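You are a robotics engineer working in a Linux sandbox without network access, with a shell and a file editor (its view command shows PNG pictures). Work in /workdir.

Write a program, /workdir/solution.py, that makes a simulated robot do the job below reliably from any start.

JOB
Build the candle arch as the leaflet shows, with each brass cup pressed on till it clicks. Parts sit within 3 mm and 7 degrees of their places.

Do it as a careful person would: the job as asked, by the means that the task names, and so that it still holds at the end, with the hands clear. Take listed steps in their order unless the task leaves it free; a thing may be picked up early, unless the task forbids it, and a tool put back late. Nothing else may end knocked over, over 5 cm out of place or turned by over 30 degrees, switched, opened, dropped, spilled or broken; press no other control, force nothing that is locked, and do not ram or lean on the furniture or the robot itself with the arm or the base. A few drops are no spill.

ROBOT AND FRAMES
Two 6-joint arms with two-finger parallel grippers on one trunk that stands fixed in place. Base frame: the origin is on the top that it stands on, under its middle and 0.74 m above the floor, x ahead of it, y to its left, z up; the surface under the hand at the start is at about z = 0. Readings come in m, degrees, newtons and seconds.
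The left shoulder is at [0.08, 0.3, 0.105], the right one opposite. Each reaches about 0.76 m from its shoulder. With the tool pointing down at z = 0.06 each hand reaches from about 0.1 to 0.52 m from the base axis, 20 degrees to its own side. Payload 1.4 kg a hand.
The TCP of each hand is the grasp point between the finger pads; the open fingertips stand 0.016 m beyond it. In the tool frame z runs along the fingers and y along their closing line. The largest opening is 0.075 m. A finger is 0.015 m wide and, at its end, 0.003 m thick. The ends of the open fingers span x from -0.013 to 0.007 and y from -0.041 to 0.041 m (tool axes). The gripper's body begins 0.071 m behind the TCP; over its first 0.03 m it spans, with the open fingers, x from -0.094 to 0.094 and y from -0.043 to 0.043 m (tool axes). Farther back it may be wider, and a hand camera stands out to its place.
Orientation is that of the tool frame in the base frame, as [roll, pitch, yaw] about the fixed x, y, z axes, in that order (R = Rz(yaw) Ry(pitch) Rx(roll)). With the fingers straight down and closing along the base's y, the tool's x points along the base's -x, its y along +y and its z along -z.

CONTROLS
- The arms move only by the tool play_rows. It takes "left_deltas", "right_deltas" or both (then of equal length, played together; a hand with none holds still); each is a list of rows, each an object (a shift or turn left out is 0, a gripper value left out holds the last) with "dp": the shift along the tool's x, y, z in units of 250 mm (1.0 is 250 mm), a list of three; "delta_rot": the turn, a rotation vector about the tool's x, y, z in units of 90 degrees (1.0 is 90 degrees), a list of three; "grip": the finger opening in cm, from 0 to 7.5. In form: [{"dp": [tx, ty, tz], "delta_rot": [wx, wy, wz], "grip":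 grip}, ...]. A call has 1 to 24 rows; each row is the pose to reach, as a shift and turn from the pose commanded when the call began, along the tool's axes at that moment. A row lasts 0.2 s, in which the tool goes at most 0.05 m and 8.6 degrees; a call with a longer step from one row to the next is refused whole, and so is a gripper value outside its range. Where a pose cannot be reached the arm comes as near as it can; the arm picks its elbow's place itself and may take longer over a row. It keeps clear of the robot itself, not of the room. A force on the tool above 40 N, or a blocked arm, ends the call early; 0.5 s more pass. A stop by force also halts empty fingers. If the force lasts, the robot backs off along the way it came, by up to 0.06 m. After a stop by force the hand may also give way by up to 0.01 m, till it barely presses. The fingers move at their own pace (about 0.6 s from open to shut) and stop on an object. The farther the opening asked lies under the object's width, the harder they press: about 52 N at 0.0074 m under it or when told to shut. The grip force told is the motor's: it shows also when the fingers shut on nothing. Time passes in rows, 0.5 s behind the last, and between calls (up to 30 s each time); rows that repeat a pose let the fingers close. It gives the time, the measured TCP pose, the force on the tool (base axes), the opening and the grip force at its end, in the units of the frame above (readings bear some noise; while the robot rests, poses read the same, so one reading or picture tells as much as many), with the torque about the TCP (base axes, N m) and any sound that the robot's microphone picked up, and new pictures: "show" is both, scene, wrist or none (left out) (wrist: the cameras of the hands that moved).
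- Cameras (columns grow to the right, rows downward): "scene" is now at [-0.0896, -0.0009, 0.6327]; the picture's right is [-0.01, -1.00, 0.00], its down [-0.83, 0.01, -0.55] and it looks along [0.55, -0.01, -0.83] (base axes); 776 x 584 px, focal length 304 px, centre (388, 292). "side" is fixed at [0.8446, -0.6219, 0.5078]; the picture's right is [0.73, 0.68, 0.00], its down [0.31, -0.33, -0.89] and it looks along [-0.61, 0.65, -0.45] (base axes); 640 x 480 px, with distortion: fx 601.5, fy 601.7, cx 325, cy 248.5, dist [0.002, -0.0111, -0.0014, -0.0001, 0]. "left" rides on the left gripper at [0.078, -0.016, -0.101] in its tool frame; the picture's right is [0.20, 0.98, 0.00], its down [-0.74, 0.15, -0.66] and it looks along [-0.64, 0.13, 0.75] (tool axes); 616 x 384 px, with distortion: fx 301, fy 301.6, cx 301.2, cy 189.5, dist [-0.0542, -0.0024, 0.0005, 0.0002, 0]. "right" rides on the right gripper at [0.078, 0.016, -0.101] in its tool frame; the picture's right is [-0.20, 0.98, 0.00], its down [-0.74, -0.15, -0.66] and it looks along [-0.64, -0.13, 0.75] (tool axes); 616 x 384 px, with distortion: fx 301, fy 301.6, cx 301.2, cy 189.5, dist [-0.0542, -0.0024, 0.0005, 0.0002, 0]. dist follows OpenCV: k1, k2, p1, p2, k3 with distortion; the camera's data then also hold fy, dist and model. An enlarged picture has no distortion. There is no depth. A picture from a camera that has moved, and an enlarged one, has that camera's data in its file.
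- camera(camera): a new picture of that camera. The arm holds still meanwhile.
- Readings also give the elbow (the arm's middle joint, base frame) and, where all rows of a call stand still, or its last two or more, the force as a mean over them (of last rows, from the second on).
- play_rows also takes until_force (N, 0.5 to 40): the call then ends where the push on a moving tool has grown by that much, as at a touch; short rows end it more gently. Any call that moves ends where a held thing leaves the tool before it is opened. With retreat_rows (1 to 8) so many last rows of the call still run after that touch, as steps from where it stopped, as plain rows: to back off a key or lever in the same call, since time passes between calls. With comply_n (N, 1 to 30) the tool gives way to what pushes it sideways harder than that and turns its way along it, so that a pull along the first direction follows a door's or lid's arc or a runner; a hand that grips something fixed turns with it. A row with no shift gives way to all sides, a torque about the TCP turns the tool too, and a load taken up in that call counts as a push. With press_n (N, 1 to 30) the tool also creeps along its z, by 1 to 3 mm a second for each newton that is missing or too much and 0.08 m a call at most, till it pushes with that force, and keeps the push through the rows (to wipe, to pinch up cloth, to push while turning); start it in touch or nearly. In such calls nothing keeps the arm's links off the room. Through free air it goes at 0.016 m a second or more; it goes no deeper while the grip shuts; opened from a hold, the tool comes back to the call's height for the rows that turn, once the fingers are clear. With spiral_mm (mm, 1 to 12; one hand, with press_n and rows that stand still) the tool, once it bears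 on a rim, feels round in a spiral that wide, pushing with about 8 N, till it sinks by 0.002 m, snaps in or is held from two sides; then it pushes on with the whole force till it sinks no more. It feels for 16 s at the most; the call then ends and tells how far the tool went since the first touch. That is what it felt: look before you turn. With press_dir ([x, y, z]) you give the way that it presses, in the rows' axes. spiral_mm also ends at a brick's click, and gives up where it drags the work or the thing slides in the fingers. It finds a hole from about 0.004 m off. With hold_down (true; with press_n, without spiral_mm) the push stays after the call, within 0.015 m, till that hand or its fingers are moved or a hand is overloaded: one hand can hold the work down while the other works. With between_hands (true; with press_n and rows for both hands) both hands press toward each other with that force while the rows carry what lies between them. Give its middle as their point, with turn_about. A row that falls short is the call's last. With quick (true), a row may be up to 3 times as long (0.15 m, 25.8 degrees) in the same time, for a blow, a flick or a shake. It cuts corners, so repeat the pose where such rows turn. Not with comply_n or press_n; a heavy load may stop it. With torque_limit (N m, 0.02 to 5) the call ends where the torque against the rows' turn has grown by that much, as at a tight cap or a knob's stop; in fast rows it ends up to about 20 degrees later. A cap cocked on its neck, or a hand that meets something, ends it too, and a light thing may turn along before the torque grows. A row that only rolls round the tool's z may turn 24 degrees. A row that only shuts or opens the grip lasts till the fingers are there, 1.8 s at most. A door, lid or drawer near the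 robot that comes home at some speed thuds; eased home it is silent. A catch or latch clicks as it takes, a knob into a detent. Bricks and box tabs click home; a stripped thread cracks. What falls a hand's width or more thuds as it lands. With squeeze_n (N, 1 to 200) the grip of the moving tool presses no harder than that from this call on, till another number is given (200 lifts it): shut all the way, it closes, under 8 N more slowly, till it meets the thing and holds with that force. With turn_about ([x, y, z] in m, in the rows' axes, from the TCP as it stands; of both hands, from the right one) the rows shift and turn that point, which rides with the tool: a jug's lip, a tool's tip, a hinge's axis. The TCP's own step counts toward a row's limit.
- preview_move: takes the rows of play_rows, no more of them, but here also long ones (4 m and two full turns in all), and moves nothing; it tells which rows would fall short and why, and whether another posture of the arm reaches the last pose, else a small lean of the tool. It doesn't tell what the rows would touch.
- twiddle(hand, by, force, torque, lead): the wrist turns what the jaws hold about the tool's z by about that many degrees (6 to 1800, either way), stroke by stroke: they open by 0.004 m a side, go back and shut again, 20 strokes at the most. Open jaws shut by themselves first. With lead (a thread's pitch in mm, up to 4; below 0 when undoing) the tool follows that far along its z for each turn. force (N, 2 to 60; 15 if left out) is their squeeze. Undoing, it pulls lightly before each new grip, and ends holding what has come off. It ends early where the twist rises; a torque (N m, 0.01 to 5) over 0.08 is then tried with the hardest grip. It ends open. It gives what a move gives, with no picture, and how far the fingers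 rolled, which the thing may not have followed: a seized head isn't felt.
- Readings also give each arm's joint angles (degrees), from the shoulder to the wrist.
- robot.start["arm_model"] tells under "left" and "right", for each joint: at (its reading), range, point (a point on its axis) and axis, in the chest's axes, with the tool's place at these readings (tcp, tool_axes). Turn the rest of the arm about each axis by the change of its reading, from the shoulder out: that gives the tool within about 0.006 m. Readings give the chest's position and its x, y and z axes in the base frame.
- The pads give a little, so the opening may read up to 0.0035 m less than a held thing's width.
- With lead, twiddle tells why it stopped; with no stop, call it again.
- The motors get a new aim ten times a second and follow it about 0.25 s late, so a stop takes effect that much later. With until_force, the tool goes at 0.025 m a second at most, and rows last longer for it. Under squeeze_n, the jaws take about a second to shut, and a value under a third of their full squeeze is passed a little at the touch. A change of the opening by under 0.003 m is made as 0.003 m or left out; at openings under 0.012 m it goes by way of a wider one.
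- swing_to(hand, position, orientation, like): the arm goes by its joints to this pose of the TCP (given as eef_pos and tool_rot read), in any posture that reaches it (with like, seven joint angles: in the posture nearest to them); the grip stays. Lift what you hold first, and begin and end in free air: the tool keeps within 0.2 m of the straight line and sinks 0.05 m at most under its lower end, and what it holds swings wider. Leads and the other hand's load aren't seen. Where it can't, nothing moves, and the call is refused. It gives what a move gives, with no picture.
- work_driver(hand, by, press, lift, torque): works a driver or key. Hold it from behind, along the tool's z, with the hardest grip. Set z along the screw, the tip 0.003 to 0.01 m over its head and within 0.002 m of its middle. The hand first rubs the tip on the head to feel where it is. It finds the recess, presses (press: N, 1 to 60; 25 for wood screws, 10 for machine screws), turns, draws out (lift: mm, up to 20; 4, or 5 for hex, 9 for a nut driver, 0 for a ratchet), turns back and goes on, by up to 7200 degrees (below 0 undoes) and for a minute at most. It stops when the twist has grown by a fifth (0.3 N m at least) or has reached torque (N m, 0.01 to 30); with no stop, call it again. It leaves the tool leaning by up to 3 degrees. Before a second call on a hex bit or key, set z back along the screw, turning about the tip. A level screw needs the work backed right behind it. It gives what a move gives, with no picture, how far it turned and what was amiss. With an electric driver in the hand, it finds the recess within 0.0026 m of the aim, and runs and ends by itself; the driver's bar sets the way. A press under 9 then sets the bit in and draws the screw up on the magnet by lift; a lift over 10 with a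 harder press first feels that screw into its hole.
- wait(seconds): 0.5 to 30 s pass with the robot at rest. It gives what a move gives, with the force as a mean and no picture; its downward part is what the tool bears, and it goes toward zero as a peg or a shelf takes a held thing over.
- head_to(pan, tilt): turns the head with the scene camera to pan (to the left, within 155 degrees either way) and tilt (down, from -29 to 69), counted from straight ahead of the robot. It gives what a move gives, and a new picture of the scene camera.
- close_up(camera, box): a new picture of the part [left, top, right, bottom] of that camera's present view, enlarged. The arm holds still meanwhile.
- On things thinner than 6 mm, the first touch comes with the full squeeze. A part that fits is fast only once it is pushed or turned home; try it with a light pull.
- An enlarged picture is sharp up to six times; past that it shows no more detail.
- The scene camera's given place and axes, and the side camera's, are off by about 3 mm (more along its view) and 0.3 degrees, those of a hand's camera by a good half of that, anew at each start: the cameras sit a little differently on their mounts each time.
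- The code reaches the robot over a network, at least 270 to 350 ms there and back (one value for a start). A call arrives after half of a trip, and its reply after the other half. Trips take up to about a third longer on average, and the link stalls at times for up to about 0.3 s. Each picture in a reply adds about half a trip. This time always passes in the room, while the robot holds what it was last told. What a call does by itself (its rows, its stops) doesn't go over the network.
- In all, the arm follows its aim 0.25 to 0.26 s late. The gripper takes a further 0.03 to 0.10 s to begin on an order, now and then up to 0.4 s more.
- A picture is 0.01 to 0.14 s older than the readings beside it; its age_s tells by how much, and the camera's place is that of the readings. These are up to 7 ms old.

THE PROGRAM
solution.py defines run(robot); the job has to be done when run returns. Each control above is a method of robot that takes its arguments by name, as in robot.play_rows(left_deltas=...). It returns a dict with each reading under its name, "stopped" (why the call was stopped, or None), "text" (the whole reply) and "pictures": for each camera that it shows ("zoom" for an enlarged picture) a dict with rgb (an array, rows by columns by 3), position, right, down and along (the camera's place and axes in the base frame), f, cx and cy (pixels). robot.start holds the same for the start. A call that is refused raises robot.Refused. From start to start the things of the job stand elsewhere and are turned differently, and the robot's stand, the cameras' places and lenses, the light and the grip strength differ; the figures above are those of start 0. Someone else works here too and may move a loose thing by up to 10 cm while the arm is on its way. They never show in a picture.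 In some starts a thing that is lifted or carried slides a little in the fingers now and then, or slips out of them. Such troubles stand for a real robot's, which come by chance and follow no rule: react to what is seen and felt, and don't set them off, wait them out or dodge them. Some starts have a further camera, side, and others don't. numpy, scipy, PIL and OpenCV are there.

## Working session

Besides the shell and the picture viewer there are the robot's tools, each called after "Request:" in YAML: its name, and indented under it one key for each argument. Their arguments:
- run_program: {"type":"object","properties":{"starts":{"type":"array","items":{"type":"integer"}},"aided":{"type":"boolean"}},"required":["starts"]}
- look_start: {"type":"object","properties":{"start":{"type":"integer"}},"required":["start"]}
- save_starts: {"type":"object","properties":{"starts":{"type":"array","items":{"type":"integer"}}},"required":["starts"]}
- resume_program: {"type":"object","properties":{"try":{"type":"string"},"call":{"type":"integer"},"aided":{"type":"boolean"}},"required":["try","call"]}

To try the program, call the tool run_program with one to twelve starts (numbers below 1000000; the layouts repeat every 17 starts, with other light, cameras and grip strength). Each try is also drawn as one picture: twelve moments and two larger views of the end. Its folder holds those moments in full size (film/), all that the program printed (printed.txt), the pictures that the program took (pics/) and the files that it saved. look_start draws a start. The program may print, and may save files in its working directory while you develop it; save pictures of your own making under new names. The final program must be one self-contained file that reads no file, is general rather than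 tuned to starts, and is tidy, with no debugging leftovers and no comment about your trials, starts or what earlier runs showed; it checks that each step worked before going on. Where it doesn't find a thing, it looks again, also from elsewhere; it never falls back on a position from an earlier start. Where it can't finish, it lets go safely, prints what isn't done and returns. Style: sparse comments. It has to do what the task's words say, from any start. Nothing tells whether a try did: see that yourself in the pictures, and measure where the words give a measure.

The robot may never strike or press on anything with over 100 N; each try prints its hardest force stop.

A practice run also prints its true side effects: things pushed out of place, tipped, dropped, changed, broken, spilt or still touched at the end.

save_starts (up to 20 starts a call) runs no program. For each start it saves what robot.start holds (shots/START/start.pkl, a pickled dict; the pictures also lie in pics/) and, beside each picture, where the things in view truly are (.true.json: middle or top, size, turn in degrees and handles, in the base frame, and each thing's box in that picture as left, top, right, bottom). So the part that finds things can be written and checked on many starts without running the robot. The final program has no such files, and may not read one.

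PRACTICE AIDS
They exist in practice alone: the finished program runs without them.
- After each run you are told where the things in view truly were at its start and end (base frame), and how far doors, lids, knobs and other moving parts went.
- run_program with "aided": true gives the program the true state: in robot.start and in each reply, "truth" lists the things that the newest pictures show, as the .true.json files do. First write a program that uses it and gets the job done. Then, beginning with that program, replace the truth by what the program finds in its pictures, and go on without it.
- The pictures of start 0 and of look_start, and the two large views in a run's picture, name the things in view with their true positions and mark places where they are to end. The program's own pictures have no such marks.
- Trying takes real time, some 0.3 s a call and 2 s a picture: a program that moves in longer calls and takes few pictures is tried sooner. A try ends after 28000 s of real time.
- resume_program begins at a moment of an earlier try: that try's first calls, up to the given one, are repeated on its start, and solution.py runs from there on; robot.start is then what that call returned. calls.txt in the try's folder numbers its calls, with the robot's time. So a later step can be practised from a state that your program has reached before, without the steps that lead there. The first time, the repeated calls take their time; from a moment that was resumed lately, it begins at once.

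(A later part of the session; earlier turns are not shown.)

```bash
cd /workdir; cp -r dev/src dev/src23; cat dev/src/10_base.py dev/src/20_things.py dev/src/30_view.py
```

```text
"""Builds the candle arch. Lengths are in mm, angles in radians, poses are 4x4 matrices."""
from contextlib import suppress

import cv2
import numpy as np
from scipy.spatial.transform import Rotation

DEG = np.pi / 180
X, Y, Z = range(3)


class Trouble(Exception):
    """A step that did not work out."""


# ---------------------------------------------------------------- poses

def turn(axis, angle):
    angle = np.asarray(angle, float)
    pose = np.tile(np.eye(4), angle.shape + (1, 1))
    i, j = (axis + 1) % 3, (axis + 2) % 3
    pose[..., i, i] = pose[..., j, j] = np.cos(angle)
    pose[..., j, i] = np.sin(angle)
    pose[..., i, j] = -np.sin(angle)
    return pose


def shift(x=0, y=0, z=0):
    place = np.stack(np.broadcast_arrays(x, y, z), -1)
    pose = np.tile(np.eye(4), place.shape[:-1] + (1, 1))
    pose[..., :3, 3] = place
    return pose


def frame(axes, place):
    pose = shift(*place)
    u, _, v = np.linalg.svd(axes)
    pose[:3, :3] = u @ v
    return pose


def inverse(pose):
    return np.linalg.inv(pose)


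def carry(pose, points):
    return np.asarray(points) @ np.swapaxes(pose[..., :3, :3], -1, -2) + pose[..., None, :3, 3]


def point(pose, x=0, y=0, z=0):
    return pose[..., :3, :] @ np.array([x, y, z, 1.])


def nudged(pose, step):
    """The pose shifted by step[:3] and turned by step[3:] about its own origin, in outer axes."""
    pose = pose.copy()
    pose[:3, :3] = cv2.Rodrigues(np.array(step[3:], float))[0] @ pose[:3, :3]
    pose[:3, 3] += step[:3]
    return pose


def offset(a, b):
    """The step that nudges pose a to pose b."""
    spin = Rotation.from_matrix(b[..., :3, :3] @ np.swapaxes(a[..., :3, :3], -1, -2)).as_rotvec()
    return np.concatenate([b[..., :3, 3] - a[..., :3, 3], spin], -1)


def norm(v):
    return np.linalg.norm(v, axis=-1)


def unit(v):
    return v / (norm(v)[..., None] + 1e-12)


def grid(*axes):
    return [a.ravel() for a in np.meshgrid(*axes, indexing='ij')]


def heading(pose, axis=X):
    return np.arctan2(pose[..., 1, axis], pose[..., 0, axis])


def lean(pose):
    return np.arccos(np.clip(pose[..., 2, 2], -1, 1))


def raised(pose, height):
    return shift(z=height) @ pose


# ---------------------------------------------------------------- kinematics, in the frame of an arm's base

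JOINT_AXES = (Z, Y, Y, Y, Z, X)
LINKS = ((0, 0, 0), (20, 0, 104.9), (0, 0, 264), (245, 0, 60), (74, 0, 0), (0, 0, 0))
FLANGE = shift(166.3, 0, -44) @ turn(Y, 90 * DEG)
LIMITS = np.array([[-147, -87, -68, -88, -88, -118], [147, 117, 83, 88, 88, 118]]) * DEG
DOWN = turn(Y, np.pi)


def chain(q):
    """Frames of the six joints and of the tool."""
    frames, pose = [], np.eye(4)
    for j, link in enumerate(LINKS):
        pose = pose @ shift(*link) @ turn(JOINT_AXES[j], q[..., j])
        frames.append(pose)
    return frames + [pose @ FLANGE]


def outreach(q):
    """How far the wrist stands out from the first axis."""
    pitches = np.cumsum(q[..., 1:4], -1)
    links = np.array(LINKS[2:5])
    return LINKS[1][0] + (links[:, 0] * np.cos(pitches) + links[:, 2] * np.sin(pitches)).sum(-1)


def solve(tool):
    """Joint angles for tool poses; nan where the wrist is out of reach."""
    wrist = tool @ inverse(FLANGE)
    x, y, z = np.moveaxis(wrist[..., :3, 3], -1, 0)
    yaw = np.arctan2(y, x)
    w = turn(Z, -yaw) @ wrist
    pitch = np.arctan2(-w[..., 2, 0], w[..., 0, 0])
    out = np.hypot(x, y) - LINKS[1][0] - LINKS[4][0] * np.cos(pitch)
    up = z - LINKS[1][2] + LINKS[4][0] * np.sin(pitch)
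    upper, fore, span = LINKS[2][2], np.hypot(LINKS[3][0], LINKS[3][2]), np.hypot(out, up)
    with np.errstate(invalid='ignore'):
        shoulder = np.arctan2(out, up) - np.arccos((upper ** 2 + span ** 2 - fore ** 2) / (2 * upper * span))
        elbow = np.arccos((span ** 2 - upper ** 2 - fore ** 2) / (2 * upper * fore))
    elbow = elbow - np.arctan2(LINKS[3][0], LINKS[3][2])
    return np.stack([yaw, shoulder, elbow, pitch - shoulder - elbow, np.arcsin(np.clip(w[..., 1, 0], -1, 1)),
                     np.arctan2(-w[..., 1, 2], w[..., 1, 1])], -1)


def jacobian(frames, at):
    """How a point on the tool moves with each joint."""
    return np.array([np.cross(f[:3, axis], at - f[:3, 3]) for f, axis in zip(frames, JOINT_AXES)]).T
# ---------------------------------------------------------------- shapes

def turned(*profile, x=0, y=0):
    a = np.arange(24) * 15 * DEG
    return np.vstack([np.c_[x + r * np.cos(a), y + r * np.sin(a), np.full(24, z)] for r, z in profile])


def block(x, y, length, width, *heights):
    u, v, z = grid(np.linspace(-.5, .5, 2 + int(length // 40)), np.linspace(-.5, .5, 2 + int(width // 40)), heights)
    return np.c_[x + u * length, y + v * width, z]


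def plate(outline):
    return np.array([(x, y, z) for x, z in outline for y in (-6, 6)], float)


def solid(points):
    """Middle, half sizes and corner radius of the box or cylinder around the points."""
    middle, half = (points.max(0) + points.min(0)) / 2, np.ptp(points, axis=0) / 2
    radius = half[0] * (norm((points - middle)[:, :2]).max() < half[0] + .1)
    return middle, half - (radius, radius, 0), radius


class Shape:
    """Convex pieces, each with a colour. Flat pieces hide nothing.

    A part can rest at the tilts in `rests`, and be gripped at each (height, width, spin) in `grips`.
    """

    def __init__(self, name, colour, pieces, flat=(), rests=(), grips=(), spins=36):
        self.name, self.colour, self.flat = name, colour, len(flat)
        self.pieces = list(flat) + [piece if isinstance(piece, tuple) else (colour, piece) for piece in pieces]
        self.points = np.vstack([points for _, points in self.pieces])
        self.height = self.points[:, 2].max()
        self.size = norm(self.points - (0, 0, self.height / 2)).max()
        self.solids = [solid(points) for colour, points in self.pieces if colour not in ('hole', 'bore')]
        self.balls = np.array([(*middle[:2], z, half[:2].max() + radius) for middle, half, radius in self.solids
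                               for z in np.linspace(middle[2] - half[2], middle[2] + half[2], 2 + int(half[2] / 8))])
        skin = [np.vstack([points, (points + np.roll(points, 24, 0)) / 2]) for colour, points in self.pieces if colour != 'beech']
        skin = np.vstack([.93 * points + .07 * points.mean(0) for points in skin])
        self.skin = skin[np.linspace(0, len(skin) - 1, 71).astype(int)]
        self.rests, self.grips = np.array(rests) * DEG, grips
        self.spins = turn(Z, np.arange(spins) * 2 * np.pi / spins)


def column(name, n, heights):
    return Shape(f'{name} column', 'red', [('beech', turned((4.5, 0), (6, 3), (6, 16))),
                                           turned((11, 16), (11, 20.5), (7.8, 22.5)),
                                           turned((7.8, 22.5), (11, 29), (11, n - 19), (7.8, n - 13)),
                                           turned((7.8, n - 13), (11, n - 11), (11, n - 7)),
                                           ('beech', turned((4.5, n - 7), (4.5, n - 2), (3.2, n)))],
                 rests=(0, 90), grips=[(height, 22, 0) for height in (*heights, n - 10, 22)])


def star_pieces():
    a = np.arange(12) * 36 * DEG
    r = np.where(np.arange(12) % 2, 12, 24)
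    rim = np.c_[r * np.sin(a), 38 + r * np.cos(a)]
    return [TAB, plate([(-3.8, 16), (3.8, 16), (-3.8, 28), (3.8, 28)])] + \
        [plate([(0, 38), *rim[k:k + 3]]) for k in range(1, 10, 2)]


def heart_pieces():
    a = np.arange(16) * 22.5 * DEG
    lobe = [(0, 18), (8, 18), *np.c_[10.5 + 10.5 * np.cos(a), 41.5 + 10.5 * np.sin(a)]]
    return [TAB, plate([(-8, 16), (8, 16), (-8, 20), (8, 20)]), plate(lobe), plate(lobe) * (-1, 1, 1)]


TAB = np.vstack([block(0, 0, 13, 9, 0), block(0, 0, 16, 12, 3, 16)])
SHORT, MEDIUM, TALL = column('short', 54, (33, 39)), column('medium', 78, (45, 57, 34)), column('tall', 104, (62, 82, 42))
COLUMNS = SHORT, MEDIUM, TALL
STAR = Shape('star', 'yellow', star_pieces(), rests=(0, 90), grips=[(36, 12, 0), (45.4, 45.7, 90)], spins=2)
HEART = Shape('heart', 'white', heart_pieces(), rests=(0, 90), grips=[(33, 12, 0), (41.5, 42, 90)], spins=2)
CUP = Shape('cup', 'brass', [('wall', turned((10, 0), (10, 9))), turned((20, 9), (20, 10.5)),
                             ('wall', turned((13, 10.5), (13, 27))), ('bore', turned((10.5, 27)))],
            rests=(0, 48, 113, 180), grips=[(22, 26, 0), (20, 26, 0), (2.5, 20, 0)])
CANDLE = Shape('candle', 'white', [turned((8.5, 0), (10, 3), (10, 76), (7, 81), (2, 84))],
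               rests=(0, 90), grips=[(height, 20, 0) for height in (48, 64, 34, 16)])
KIT = {STAR: 1, HEART: 2, SHORT: 2, MEDIUM: 2, TALL: 1, CUP: 5, CANDLE: 5}

FOOT_TOP, TRAY_TOP, SAUCER_TOP = 28, 8, 10.5
HOLES = [(x, 17) for x in (-120, 120, -60, 60, 0)]
SLOTS = [(x, -27) for x in (0, -90, 90)]
FOOT = Shape('foot', 'green', [], [('green', block(0, 0, 310, 90, 3, FOOT_TOP))]
             + [('hole', turned((6.2, FOOT_TOP), x=x, y=y)) for x, y in HOLES]
             + [('hole', block(x, y, 16.6, 12.6, FOOT_TOP)) for x, y in SLOTS])

COLUMN_HOLDERS = [(0, 0), (-85, 0), (85, 0), (-45, 68), (45, 68)]
PLATE_HOLDERS = [(-80, -68), (0, -68), (80, -68)]
CANDLE_HOLDERS = [(x, 70) for x in (-96, -48, 0, 48, 96)]
CUP_PEGS = [(-42, -5), (42, -5), (-82, -72), (0, -72), (82, -72)]
SLAB = [('slate', block(0, 0, 240, 210, 0, TRAY_TOP))]
WOOD_TRAY = Shape('wood tray', 'slate', [
    piece for x, y in COLUMN_HOLDERS for piece in (block(x, y, 24, 24, 8, 21), ('hole', turned((7, 21), x=x, y=y)))] + [
    piece for x, y in PLATE_HOLDERS for piece in (block(x, y, 28, 24, 8, 21), ('hole', block(x, y, 18, 14, 21)))], SLAB)
CANDLE_TRAY = Shape('candle tray', 'slate', [
    piece for x, y in CANDLE_HOLDERS for piece in (block(x, y, 32, 32, 8, 25), ('hole', turned((11, 25), x=x, y=y)))] + [
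    ('beech', turned((4, 8), (4, 14), (3, 15), x=x, y=y)) for x, y in CUP_PEGS], SLAB)
STOCK = {WOOD_TRAY: list(zip((HEART, STAR, HEART, TALL), PLATE_HOLDERS + COLUMN_HOLDERS)),
         CANDLE_TRAY: [(CANDLE, holder) for holder in CANDLE_HOLDERS]}

LEAFLET_LEAN = turn(Y, 32 * DEG)
LEAFLET = Shape('leaflet', 'other', [block(14, 0, 36, 435, -4, 150, 308)])
BASKET = Shape('basket', 'other', [block(0, 0, 274, 178, 0, 80), block(0, 0, 210, 130, 80, 108)])
POLE = Shape('pole', 'robot', [turned((25, 0), (25, 320)), turned((55, -10), (55, 40))])
PLINTH = Shape('plinth', 'robot', [turned((42, 0), (42, 145)), block(0, 0, 76, 204, 0, 6)])
UPPER_ARM = Shape('upper arm', 'robot', [block(0, 0, 76, 76, -30, 130, 300)])
FOREARM = Shape('forearm', 'robot', [block(125, 0, 320, 76, 20, 100)])
WRIST = Shape('wrist', 'robot', [block(20, 0, 120, 76, -80, 80)])
PALM = Shape('palm', 'robot', [block(-42, 0, 102, 120, -60, -110)])
CAMERAS = {side: Shape('camera', 'robot', [block(86, -17 * side, 34, 30, -127, -93), np.vstack([
    block(0, 0, 12, 12, -122, -110), block(80, -16 * side, 12, 12, -115, -103)])]) for side in (1, -1)}
FINGER_CUTS = [[(x, y, z) for x in (back, 8.1) for y in (inner, outer)] for z, inner, outer, back in (
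    (13.6, -.45, 1.75, -3.9), (1.6, -.25, 3.9, -15.8), (-13.9, .55, 6.7, -29.5), (-48, 3.4, 21, -63), (-57, 3.2, 24, -69))]
FINGERS = {side: Shape('finger', 'robot', [np.vstack(FINGER_CUTS[k:k + 3]) * (1, side, 1) for k in range(3)]) for side in (1, -1)}


# ---------------------------------------------------------------- things

class Unknown:
    """Small errors to be estimated, with their expected sizes."""

    def __init__(self, *sigma):
        self.sigma = np.array(sigma, float)
        self.value = np.zeros(len(sigma))


def wobble(side, up, tip, spin):
    return Unknown(side, side, up, tip * DEG, tip * DEG, spin * DEG)


class Body:
    """A pose, given in the frame of its parent, with an error that may be estimated."""

    def __init__(self, base, error=None, parent=None):
        self.put(base, error, parent)

    def put(self, base, error=None, parent=None):
        self.base, self.error, self.parent = base, error or wobble(0, 0, 0, 0), parent

    def expect(self, error):
        """Keeps the present estimate, with a fresh error."""
        self.put(self.local, error, self.parent)

    @property
    def local(self):
        return nudged(self.base, self.error.value)

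    @property
    def pose(self):
        return self.parent.pose @ self.local if self.parent else self.local

    @property
    def unknowns(self):
        return [self.error] + (self.parent.unknowns if self.parent else [])


class Thing(Body):
    """A shape at a pose. Its lowest `sunk` mm are hidden in a seat."""

    def __init__(self, shape, base, error=None, parent=None, sunk=0):
        super().__init__(base, error, parent)
        self.shape, self.sunk = shape, sunk

    @property
    def middle(self):
        return point(self.pose, z=self.shape.height / 2)

    @property
    def top(self):
        return carry(self.pose, self.shape.points)[:, 2].max()


def clearance(balls, things, far=40):
    """For each row of balls (x, y, z, radius), the least distance to the things."""
    flat, room = balls.reshape(-1, 4), np.full(balls[..., 0].size, float(far))
    for thing in things:
        low = np.flatnonzero(flat[:, 2] - flat[:, 3] < thing.top + far)
        near = low[norm(flat[low, :3] - thing.middle) < thing.shape.size + flat[low, 3] + far]
        local = carry(inverse(thing.pose), flat[near, :3])
        for middle, half, radius in thing.shape.solids if len(near) else ():
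            x, y, z = (abs(local - middle) - half).T
            side = np.hypot(np.maximum(x, 0), np.maximum(y, 0)) - radius
            room[near] = np.minimum(room[near], np.hypot(np.maximum(side, 0), np.maximum(z, 0)) - flat[near, 3])
    return room.reshape(balls.shape[:-1]).min(-1)


def carry_balls(pose, balls):
    centres = carry(pose, balls[..., :3])
    return np.concatenate([centres, np.broadcast_to(balls[..., 3:], centres.shape[:-1] + (1,))], -1)
# ---------------------------------------------------------------- pictures

def ramp(value, zero, one):
    return np.clip((value - zero) / (one - zero), 0, 1)


def sample(image, uv):
    flat = uv.reshape(-1, 2).astype(np.float32)
    rows = np.resize(flat, (len(flat) // 4096 + 1, min(4096, max(1, len(flat))), 2))
    values = cv2.remap(image, rows, None, cv2.INTER_LINEAR, borderMode=cv2.BORDER_REPLICATE)
    return values.reshape((-1,) + image.shape[2:])[:len(flat)].reshape(uv.shape[:-1] + image.shape[2:])


def colour_maps(rgb):
    """How much each pixel looks like each material, judged against the wood of the table."""
    r, g, b = np.log(cv2.GaussianBlur(rgb.astype(np.float32), (0, 0), .8) + 8).transpose(2, 0, 1)
    warm, gold = r - g, g - b
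    wood = (abs(warm - .3) < .14) & (abs(gold - .38) < .17) & (r > 4.4)
    if wood.mean() > .04:
        cast = np.clip((.29, .37) - np.percentile([warm[wood], gold[wood]], 60, axis=1), -.04, .04)
        warm, gold, r = warm + cast[0], gold + cast[1], r + 5.2 - np.median(r[wood])
    red, brass, pale = ramp(warm - gold, .1, .5), ramp(gold, .55, .9), ramp(warm + gold, .55, .35)
    maps = {'red': red, 'brass': brass, 'yellow': ramp(gold, .5, .8), 'hole': g / -.6, 'robot': r / -.6,
            'green': ramp(warm, .2, -.12), 'slate': ramp(warm + gold, .5, .15) * ramp(r, 5.3, 5.05),
            'white': pale * ramp(r + 1.5 * np.clip(warm + gold, 0, .25), 4.8, 5.05) * ramp(warm, -.12, -.04),
            'beech': ramp(warm + gold, .15, .35) * (1 - red) * (1 - brass), 'wood': (1 - pale) * (1 - red) * (1 - brass)}
    maps = {colour: image.astype(np.float16) for colour, image in maps.items()}
    return dict(maps, wall=maps['brass'], bore=maps['brass'])


class View(Body):
    """A picture without distortion. `cover` holds the robot's own parts in it."""

    def __init__(self, picture, base, error, parent=None, cover=()):
        super().__init__(base, error, parent)
        self.cover = list(cover)
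        self.f, self.centre = picture['f'], np.array([picture['cx'], picture['cy']])
        self.rgb = picture['rgb']
        if 'dist' in picture:
            lens = np.array([[self.f, 0, self.centre[0]], [0, picture['fy'], self.centre[1]], [0, 0, 1]])
            ideal = lens.copy()
            ideal[1, 1] = self.f
            self.rgb = cv2.undistort(self.rgb, lens, np.array(picture['dist']), None, ideal)
        self.size = np.array(self.rgb.shape[1::-1])
        self.light = cv2.GaussianBlur((self.rgb.astype(np.float32) / 255) ** 2.2, (0, 0), .7)
        self.maps = colour_maps(self.rgb)

    def pixels(self, local):
        return local[..., :2] / np.maximum(local[..., 2:], 1) * self.f + self.centre

    def project(self, points):
        return self.pixels(carry(inverse(self.pose), points))

    def looks(self, colour, uv):
        u, v = np.moveaxis(np.clip(uv + .5, 0, self.size - 1).astype(int), -1, 0)
        return self.maps[colour][v, u].astype(np.float32)

    def contrast(self, colour, uv, across):
        return np.clip(self.looks(colour, uv - across) - self.looks(colour, uv + across), 0, 1)

    def shows(self, uv, margin=2):
        return ((uv >= margin) & (uv <= self.size - 1 - margin)).all(-1)

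    def ground(self, uv, z=0):
        pose = self.pose
        rays = np.c_[(uv - self.centre) / self.f, np.ones(len(uv))] @ pose[:3, :3].T
        return pose[:3, 3] + rays * ((z - pose[2, 3]) / np.minimum(rays[:, 2:], -1e-3))


class Drawing:
    """The things as a view should show them, painted piece by piece from far to near."""

    def __init__(self, view, things):
        eye, back = view.pose[:3, 3], inverse(view.pose)
        self.view, self.pieces = view, []
        for thing in list(things) + view.cover:
            pose = thing.pose
            to_camera, to_world, level = back @ pose, shift(*-eye) @ pose, (eye - pose[:3, 3]) @ pose[:3, 2]
            for k, (colour, points) in enumerate(thing.shape.pieces):
                if thing.sunk:
                    if points[:, 2].max() <= thing.sunk:
                        continue
                    points = np.maximum(points, (-np.inf, -np.inf, thing.sunk))
                middle = points.mean(0)
                x, y, z = to_world[:3, :3] @ ((0, 0, thing.shape.height / 2) if thing.shape in KIT else middle) + to_world[:3, 3]
                far = np.hypot(x, y) + .2 * abs(z) + abs(middle[2] - level) / 1000
                if k < thing.shape.flat:
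                    far = 1e5 - 100 * points[:, 2].max() - k
                local = points @ to_camera[:3, :3].T + to_camera[:3, 3]
                ahead = local[:, 2] > 8
                uv = view.pixels(local[ahead]).astype(np.float32)
                if len(uv) > 2 and (uv.max(0) > 0).all() and (uv.min(0) < view.size).all():
                    hull = cv2.convexHull(uv, returnPoints=False).ravel()
                    self.pieces.append((-far if colour != 'robot' else 0, thing, colour, points[ahead][hull], uv[hull]))
        self.pieces.sort(key=lambda piece: piece[0])
        self.index = np.full(view.size[::-1], -1, np.int16)
        for k, piece in enumerate(self.pieces):
            cv2.fillConvexPoly(self.index, (piece[4] * 16).astype(np.int32), k, shift=4)

    def mask(self, test):
        return np.array([test(piece[1], piece[2]) for piece in self.pieces] + [False])[self.index]

    def edges(self, things):
        """Visible points on the outlines of the things, where the colour changes."""
        view, found = self.view, {}
        colours = np.array([piece[2] for piece in self.pieces] + [''])
        for k, (_, thing, colour, points, uv) in enumerate(self.pieces):
            if thing not in things:
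                continue
            run = np.roll(uv, -1, 0) - uv
            way = np.r_[0, np.cumsum(np.minimum(norm(run), 600))]
            count = int(np.clip(way[-1] / 3, 8, 160 if colour in ('green', 'slate') else 50))
            side, share = np.divmod(np.interp((np.arange(count) + .5) * way[-1] / count, way, np.arange(len(way))), 1)
            side = side.astype(int)
            at = points[side] + share[:, None] * (np.roll(points, -1, 0) - points)[side]
            normal, seen = unit(run[side, ::-1] * (1, -1)), view.project(carry(thing.pose, at))
            u, v = np.clip(seen + .5 + normal * np.array([-1.5, 2.5])[:, None, None], 0, view.size - 1).astype(int).T
            inner, outer = self.index[v, u].T
            keep = view.shows(seen, 5) & (colours[inner] == colour) & (colours[outer] != colour) & (outer < k)
            found.setdefault((thing, colour), []).append(np.c_[at, normal][keep])
        found = {key: np.vstack(rows) for key, rows in found.items()}
        return [Outline(view, *key, rows[:, :3], rows[:, 3:]) for key, rows in found.items() if len(rows)]


class Outline:
    """Edge points of one colour on one thing in one view."""

    def __init__(self, view, thing, colour, points, normal):
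        self.view, self.thing, self.colour, self.normal = view, thing, colour, normal
        eye, pose = view.pose, thing.pose
        world = carry(pose, points)
        local = carry(inverse(eye), world)
        self.uv, self.scale = view.pixels(local), view.f / local[:, 2]
        flow = (eye[:3, :2].T - (local[:, :2] / local[:, 2:])[..., None] * eye[:3, 2]) * self.scale[:, None, None]
        self.flows = {thing: np.concatenate([flow, np.cross((world - pose[:3, 3])[:, None], flow)], -1),
                      view: -np.concatenate([flow, np.cross((world - eye[:3, 3])[:, None], flow)], -1)}

    def match(self, reach):
        """How many pixels out the real edge lies, and how sure that is."""
        view, normal = self.view, self.normal[:, None]
        reach = np.maximum(2.5, reach * self.scale)[:, None]
        steps = np.arange(-np.ceil(reach.max()) - 2, np.ceil(reach.max()) + 2.1, .5)
        line = self.uv[:, None] + normal * steps[:, None]
        profile = sum(sample(view.light, line + k * normal[..., ::-1] * (1, -1)) for k in (-1, 0, 1)) / 3
        slope = norm(profile[:, 3:] - profile[:, :-3]) / (norm(profile).mean(1, keepdims=True) + .01)
        steps, line = steps[1:-2] + .25, line[:, 1:-2] + normal / 4
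        right = view.contrast(self.colour, line, 2.2 * normal) + .3 * (self.colour in ('beech', 'white', 'wall', 'bore'))
        peak = (slope >= np.roll(slope, 1, 1)) & (slope > np.roll(slope, -1, 1)) & (abs(steps) <= reach)
        score = peak * ramp(slope, .04, .14) * ramp(right, .12, .45)
        rows, best = np.arange(len(line)), (score * np.sqrt(slope) * np.exp(-(steps / reach) ** 2)).argmax(1)
        best = np.clip(best, 1, len(steps) - 2)
        before, top, after = (slope[rows, best + k] for k in (-1, 0, 1))
        miss = steps[best] + np.clip((before - after) / np.minimum(before - 2 * top + after, -1e-6) / 4, -.5, .5)
        return miss, score[rows, best]
```

```bash
cd /workdir; cat dev/src/40_fit.py dev/src/50_arm.py
```

```text
# ---------------------------------------------------------------- fitting

RANDOM = np.random.default_rng(0)


def climb(score, seeds, spread, rounds=5, count=400, shrink=.6):
    """Random search around the best seeds so far. Gives the best point and its score."""
    spread, values = np.array(spread, float), score(seeds)
    for _ in range(rounds):
        best = np.argsort(-values)[:8]
        tries = seeds[RANDOM.choice(best, count)] + RANDOM.normal(size=(count, len(spread))) * spread
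        seeds, values = np.vstack([seeds[best], tries]), np.r_[values[best], score(tries)]
        spread *= shrink
    return seeds[values.argmax()], values.max()


class Fit:
    """Adjusts unknowns until the outlines of the things lie on the edges in the views."""

    def __init__(self, views, things, unknowns, others=()):
        self.views, self.things = views, things
        self.scene = [thing for thing in dict.fromkeys([*things, *others]) if thing.shape.colour != 'robot']
        self.free = [(u, k) for u in dict.fromkeys(unknowns) for k in np.flatnonzero(u.sigma)]
        self.support, self.spread = {}, None

    def value(self):
        return np.array([u.value[k] / u.sigma[k] for u, k in self.free])

    def step(self, change):
        for (u, k), amount in zip(self.free, change):
            u.value[k] += amount * u.sigma[k]

    def basis(self, body):
        pose, unknowns, basis = body.pose, body.unknowns, np.zeros((6, len(self.free)))
        for column, (u, k) in enumerate(self.free):
            if u in unknowns:
                u.value[k] += .01 * u.sigma[k]
                basis[:, column] = offset(pose, body.pose) / .01
                u.value[k] -= .01 * u.sigma[k]
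        return basis

    def outlines(self):
        """Each outline, with the pixels that its points move for each unknown."""
        outlines = [o for view in self.views for o in Drawing(view, self.scene).edges(self.things)]
        bases = {body: self.basis(body) for body in {body for o in outlines for body in o.flows}}
        return [(o, sum(flow @ bases[body] for body, flow in o.flows.items())) for o in outlines]

    def search(self, *widths):
        """Coarse search, with edges taken as that many mm wide in turn."""
        spread = 1.
        for width in widths:
            outlines = self.outlines()
            thin, value = 1 + sum(len(o.uv) for o, _ in outlines) // 700, self.value()

            def score(changes):
                total = -.002 * ((value + changes) ** 2).sum(1)
                for o, flow in outlines:
                    uv = o.uv[::thin] + np.einsum('nik,ck->cni', flow[::thin], changes, optimize=True)
                    across = (o.normal * np.maximum(2, width * o.scale)[:, None])[::thin]
                    total += o.view.contrast(o.colour, uv, across).sum(1) * thin / points
                return total
            points = sum(len(o.uv) for o, _ in outlines)
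            seeds = np.vstack([0 * value, RANDOM.normal(size=(900, len(value))) * spread])
            self.step(climb(score, seeds, [spread / 2.5] * len(value), 3, 300)[0])
            spread /= 3
        return self

    def refine(self, *reaches):
        """Least squares, looking for each edge within that many mm in turn."""
        for reach in reaches:
            outlines = self.outlines()
            self.support = {}
            if not outlines:
                break
            slope = np.vstack([np.einsum('ni,nik->nk', o.normal, flow) for o, flow in outlines])
            miss, sure = np.hstack([o.match(reach) for o, _ in outlines])
            scale = np.hstack([o.scale for o, _ in outlines])
            noise, slack = np.hypot(1, .45 * scale), np.hypot(.9, .4 * reach * scale)
            value, change = self.value(), np.zeros(len(self.free))
            for _ in range(6):
                weight = sure / (1 + ((miss - slope @ change) / slack) ** 2) ** 2
                pull = slope.T * (weight / noise ** 2)
                self.spread = np.linalg.inv(pull @ slope + np.eye(len(value)))
                change = self.spread @ (pull @ miss - value)
            self.step(change)
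            close = sure * (abs(miss - slope @ change) < np.hypot(1.3, .6 * scale))
            for (o, _), hits in zip(outlines, np.split(close, np.cumsum([len(o.uv) for o, _ in outlines]))):
                self.support[o.view, o.thing, o.colour] = hits
        return self

    def hits(self, thing=None, view=None, colour=None):
        return np.hstack([[]] + [hits for key, hits in self.support.items()
                                 if all(a is None or a == b for a, b in zip((view, thing, colour), key))])

    def share(self, *which, **named):
        """The share of the expected edge points that was found."""
        hits = self.hits(*which, **named)
        return hits.sum() / (len(hits) + 4)

    def denies(self, thing):
        """Whether the thing should be in sight, and no view shows it."""
        hits = [self.hits(thing, view) for view in self.views]
        return sum(map(len, hits)) > 15 and all(h.sum() < .33 * (len(h) + 6) for h in hits)

    def doubt(self, body):
        basis = self.basis(body)
        return basis @ self.spread @ basis.T
# ---------------------------------------------------------------- arms

OPEN = 75
GAIN = np.array([1, 1, 1, 1, .985, 1])
STIFFNESS = np.array([330, 300, 350, 28, 15, 15]) * 1000
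SLACK = np.array([.03, .08, .06, .15, .16, .16]) * DEG
FINGER_BALLS = np.array([(x, thick / 2, z, thick / 2) for z, thick, back, count in (
    (14.5, 3, -7, 3), (7, 3.6, -12, 3), (-1, 4.6, -19, 3), (-10, 6.5, -27, 3), (-21, 10, -37, 3), (-33, 15, -49, 3), (-50, 22, -65, 3))
    for x in np.linspace(7 - thick / 2, back + thick / 2, count)])
FINGER_ENDS = (7, 0, 15.5), (-5, 0, 15.5)
PALM_BALLS = np.array([(x, y, -83, 18) for x in (-80, -56, -32, -8) for y in (-29, 0, 29)] + [(-44, 0, -125, 34)])
LIMB_BALLS = ((1, [(0, 0, 264, 50)]), (2, [(60, 0, 60, 42), (150, 0, 60, 38), (245, 0, 60, 44)]), (4, [(0, 0, 0, 40), (0, 0, 52, 38)]))


def filled(frames, hand):
    """The balls on an arm's tool and those in its limbs."""
    return np.concatenate([carry_balls(frames[j], np.array(balls, float)) for j, balls in ((-1, hand), *LIMB_BALLS)], -2)


def camera_pose(picture):
    return frame(np.c_[picture['right'], picture['down'], picture['along']], np.array(picture['position']) * 1000)


class Posture(Body):
    """The tool of an arm at one reading."""

    def __init__(self, arm):
        super().__init__(None, Unknown(*np.array([.1, .12, .12, .25, .2, .15]) * DEG), arm.stand)
        self.read, self.zero, self.known_for = arm.read, arm.zero, None

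    @property
    def local(self):
        q = self.read * GAIN + self.zero.value + self.error.value
        if not np.array_equal(q, self.known_for):
            self.known_for, self.base = q, chain(q)[-1]
        return self.base

    @property
    def unknowns(self):
        return [self.zero] + super().unknowns


class Arm:
    """One arm. Its angles q are as read; its poses are corrected by what the pictures have told."""

    def __init__(self, robot, hand, side):
        self.robot, self.hand, self.side, self.reading = robot, hand, side, robot.start
        self.home = shift(60, 300 * side)
        self.stand = Body(nudged(self.home, (0, 0, 0, 0, -DEG, 0)), Unknown(12, 2.5, 2, .25 * DEG, .5 * DEG, .05 * DEG))
        self.zero = Unknown(*np.array([.4, .7, .4, 2.8, 1.5, 3.2]) * DEG)
        self.mount = wobble(1.8, 1.8, .15, .15)
        self.eye = inverse(self.home @ chain(self.read)[-1]) @ camera_pose(robot.start['pictures'][hand])
        self.head = point(camera_pose(robot.start['pictures']['scene']))
        self.goal, self.slack, self.push = self.read, np.zeros(6), np.zeros(6)
        self.posture, self.opening = Posture(self), OPEN
        self.load = self.hold = self.width = self.back = None
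        self.clicked, self.failures = False, []
        self.parked = np.array([135 * side, 15, -30, 80, 0, 0]) * DEG
        self.neighbour = Thing(UPPER_ARM, shift(60, -300 * side) @ chain(self.parked * (-1, 1, 1, 1, 1, 1))[1])

    @property
    def read(self):
        axes = Rotation.from_euler('xyz', self.reading[f'{self.hand}_tool_rot'], degrees=True).as_matrix()
        return solve(inverse(self.home) @ frame(axes, np.array(self.reading[f'{self.hand}_eef_pos']) * 1000))

    @property
    def gap(self):
        return self.reading[f'{self.hand}_finger_gap'] * 1000

    @property
    def force(self):
        return np.array(self.reading[f'{self.hand}_wrist_force'])

    @property
    def tool(self):
        return self.frames(self.read)[-1]

    @property
    def in_hand(self):
        return inverse(self.posture.pose) @ self.load.pose

    @property
    def fingers(self):
        return [Thing(finger, shift(y=side * self.gap / 2), parent=self.posture) for side, finger in FINGERS.items()]

    @property
    def body(self):
        frames = self.frames(self.read)
        limbs = (UPPER_ARM, 1), (FOREARM, 2), (WRIST, 4), (PALM, 6), (CAMERAS[self.side], 6)
        return [Thing(shape, frames[j]) for shape, j in limbs] + [Thing(f.shape, frames[6] @ f.base) for f in self.fingers]

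    def frames(self, q):
        stand = self.stand.pose
        return [stand @ f for f in chain(q * GAIN + self.zero.value + self.posture.error.value)]

    def angles(self, tool):
        return (solve(inverse(self.stand.pose) @ tool) - self.zero.value - self.posture.error.value) / GAIN

    def margin(self, q):
        """Degrees to the nearest joint limit, or to where the wrist comes over the shoulder."""
        spare = np.minimum(q + np.minimum(self.zero.value, 0) - LIMITS[0], LIMITS[1] - q - np.maximum(self.zero.value, 0))
        return np.nan_to_num(np.minimum(spare.min(-1) / DEG, (outreach(q) - 60) / 5), nan=-90)

    def hand_balls(self, opening):
        """Balls that fill the hand, in the tool frame, for one or more openings."""
        fingers = FINGER_BALLS + np.multiply.outer(opening, [[0, .5, 0, 0]])
        camera = [(x, -x / 5 * self.side, -110, radius) for x, radius in ((85, 21), (52, 10), (25, 10))]
        rest = np.broadcast_to(np.vstack([PALM_BALLS, camera]), fingers.shape[:-2] + (len(PALM_BALLS) + 3, 4))
        return np.concatenate([fingers, fingers * (1, -1, 1, 1), rest], -2)

    def screens(self, q):
        """From 0 to 1: how far the arm hides its fingers from the head camera."""
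        frames = self.frames(q)
        balls, at = filled(frames, PALM_BALLS), point(frames[-1])[..., None, :]
        return ramp((norm(np.cross(balls[..., :3] - at, unit(self.head - at))) - balls[..., 3]).min(-1), 25, 0)

    def room(self, q, balls, things):
        """How clear the arm and the balls on its tool are of the things, the table and its own upper arm."""
        frames = self.frames(q)
        hand, whole = carry_balls(frames[-1], balls), filled(frames, balls)
        x, y, z = np.moveaxis(carry(inverse(frames[1]), hand[..., :3]), -1, 0)
        own = np.sqrt(x ** 2 + y ** 2 + (z - np.clip(z, 0, 264)) ** 2) - 45 - hand[..., 3]
        return np.minimum.reduce([clearance(whole, things + [self.neighbour]), own.min(-1), 2 * (whole[..., 2] - whole[..., 3]).min(-1)])

    def rows(self, goals, last_push):
        """Rows to the goals, each a little beyond, to overcome the joints' friction."""
        back, rows = inverse(chain(self.goal + self.slack + self.push)[-1]), []
        for goal, push in zip(goals, np.linspace(self.push, last_push, len(goals) + 1)[1:]):
            self.slack = np.clip(self.slack + 10 * (goal - self.goal), -SLACK, SLACK)
            self.goal, self.push = goal, push
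            step = offset(np.eye(4), back @ chain(goal + self.slack + push)[-1])
            rows.append({'dp': (step[:3] / 250).tolist(), 'delta_rot': (step[3:] / (90 * DEG)).tolist(), 'grip': self.opening / 10})
        return rows

    def play(self, goals, push=np.zeros(6), until_force=None):
        """Moves through the goals. Tells whether a touch that was asked for ended the move."""
        options = {'until_force': until_force} if until_force else {}
        for k in range(0, len(goals), 24):
            try:
                self.reading = self.robot.play_rows(**{f'{self.hand}_deltas': self.rows(goals[k:k + 24], push)}, **options)
            except self.robot.Refused as why:
                self.rebase()
                raise Trouble(f'a move was refused: {why}')
            stopped = self.reading['stopped']
            self.clicked |= any(sound in self.reading.get('heard', '') for sound in ('snap', 'click'))
            if self.reading.get('heard') or stopped and 'as was asked' not in stopped: print('  !!', self.reading.get('heard'), stopped)  #dbg
            if stopped:
                self.rebase()
            if self.load and self.gap < self.width - 6:
                raise Trouble(f'the {self.load.shape.name} left the fingers')
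            if stopped and not until_force:
                raise Trouble(f'the {self.hand} arm was stopped: {stopped}')
            if stopped:
                return True
        return False

    def rebase(self):
        """Takes the reading for the commanded pose, as holds in free air and after a stop."""
        self.goal, self.push = self.read, np.zeros(6)

    def paced(self, fine, pace=42):
        """Picks goals from a fine path, at most `pace` mm apart."""
        poses = chain(fine)[-1]
        step = offset(poses[:-1], poses[1:])
        spent = np.r_[0, np.cumsum(np.maximum(norm(step[:, :3]) / pace, norm(step[:, 3:]) / (7 * DEG)) + 1e-9)]
        marks = np.linspace(0, spent[-1], int(np.ceil(spent[-1])) + 1)[1:]
        return np.column_stack([np.interp(marks, spent, angle) for angle in fine.T])

    def glide(self, tool, pace=12, until_force=None):
        """Moves the tool in a straight line."""
        start = self.frames(self.goal)[-1]
        fine = self.angles(np.array([nudged(start, share * offset(start, tool)) for share in np.linspace(0, 1, 12)]))
        if self.margin(fine[-1]) < -1 or np.isnan(fine).any():
            raise Trouble('a pose is out of reach')
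        return self.play(self.paced(fine, pace), until_force=until_force)

    def settle(self, tool, within=.8):
        """Brings the tool to a pose in free air, correcting what the soft joints leave over."""
        for share in (1, 1, .7, .6, .6):
            self.rebase()
            self.glide(nudged(self.tool, share * offset(self.tool, tool)))
            miss = offset(self.tool, tool)
            if norm(miss[:2]) < within and abs(miss[2]) < 1.5 * within:
                return
        if norm(miss[:3]) > 5:
            raise Trouble(f'the {self.hand} hand does not get to its place')

    def rise(self, height):
        """Lifts the tool, as far as the joints allow."""
        self.rebase()
        tools = raised(self.tool, np.arange(5, height + 1, 5.))
        tools = tools[np.logical_and.accumulate(self.margin(self.angles(tools)) > -.5)]
        if len(tools):
            self.glide(tools[-1])

    def grip(self, opening):
        self.opening = min(opening, OPEN)
        try:
            self.play([self.goal] * 2)
        except Trouble:
            # A jolt halts the fingers.
            self.play([self.goal] * 2)

    def press(self, force, at):
        """Presses down at a point, by leading each joint as far as it will give."""
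        push = jacobian(self.frames(self.goal), at)[2] * -force / STIFFNESS
        self.play([self.goal] * (2 + int(abs(push - self.push).max() / DEG)), push)

    def look(self):
        picture = self.robot.camera(camera=self.hand)['pictures'][self.hand]
        if not np.array_equal(self.posture.read, self.read):
            self.posture = Posture(self)
        if self.load:
            self.hold.parent.parent = self.posture
        return View(picture, self.eye, self.mount, self.posture, self.fingers + [Thing(PALM, np.eye(4), parent=self.posture)])
```

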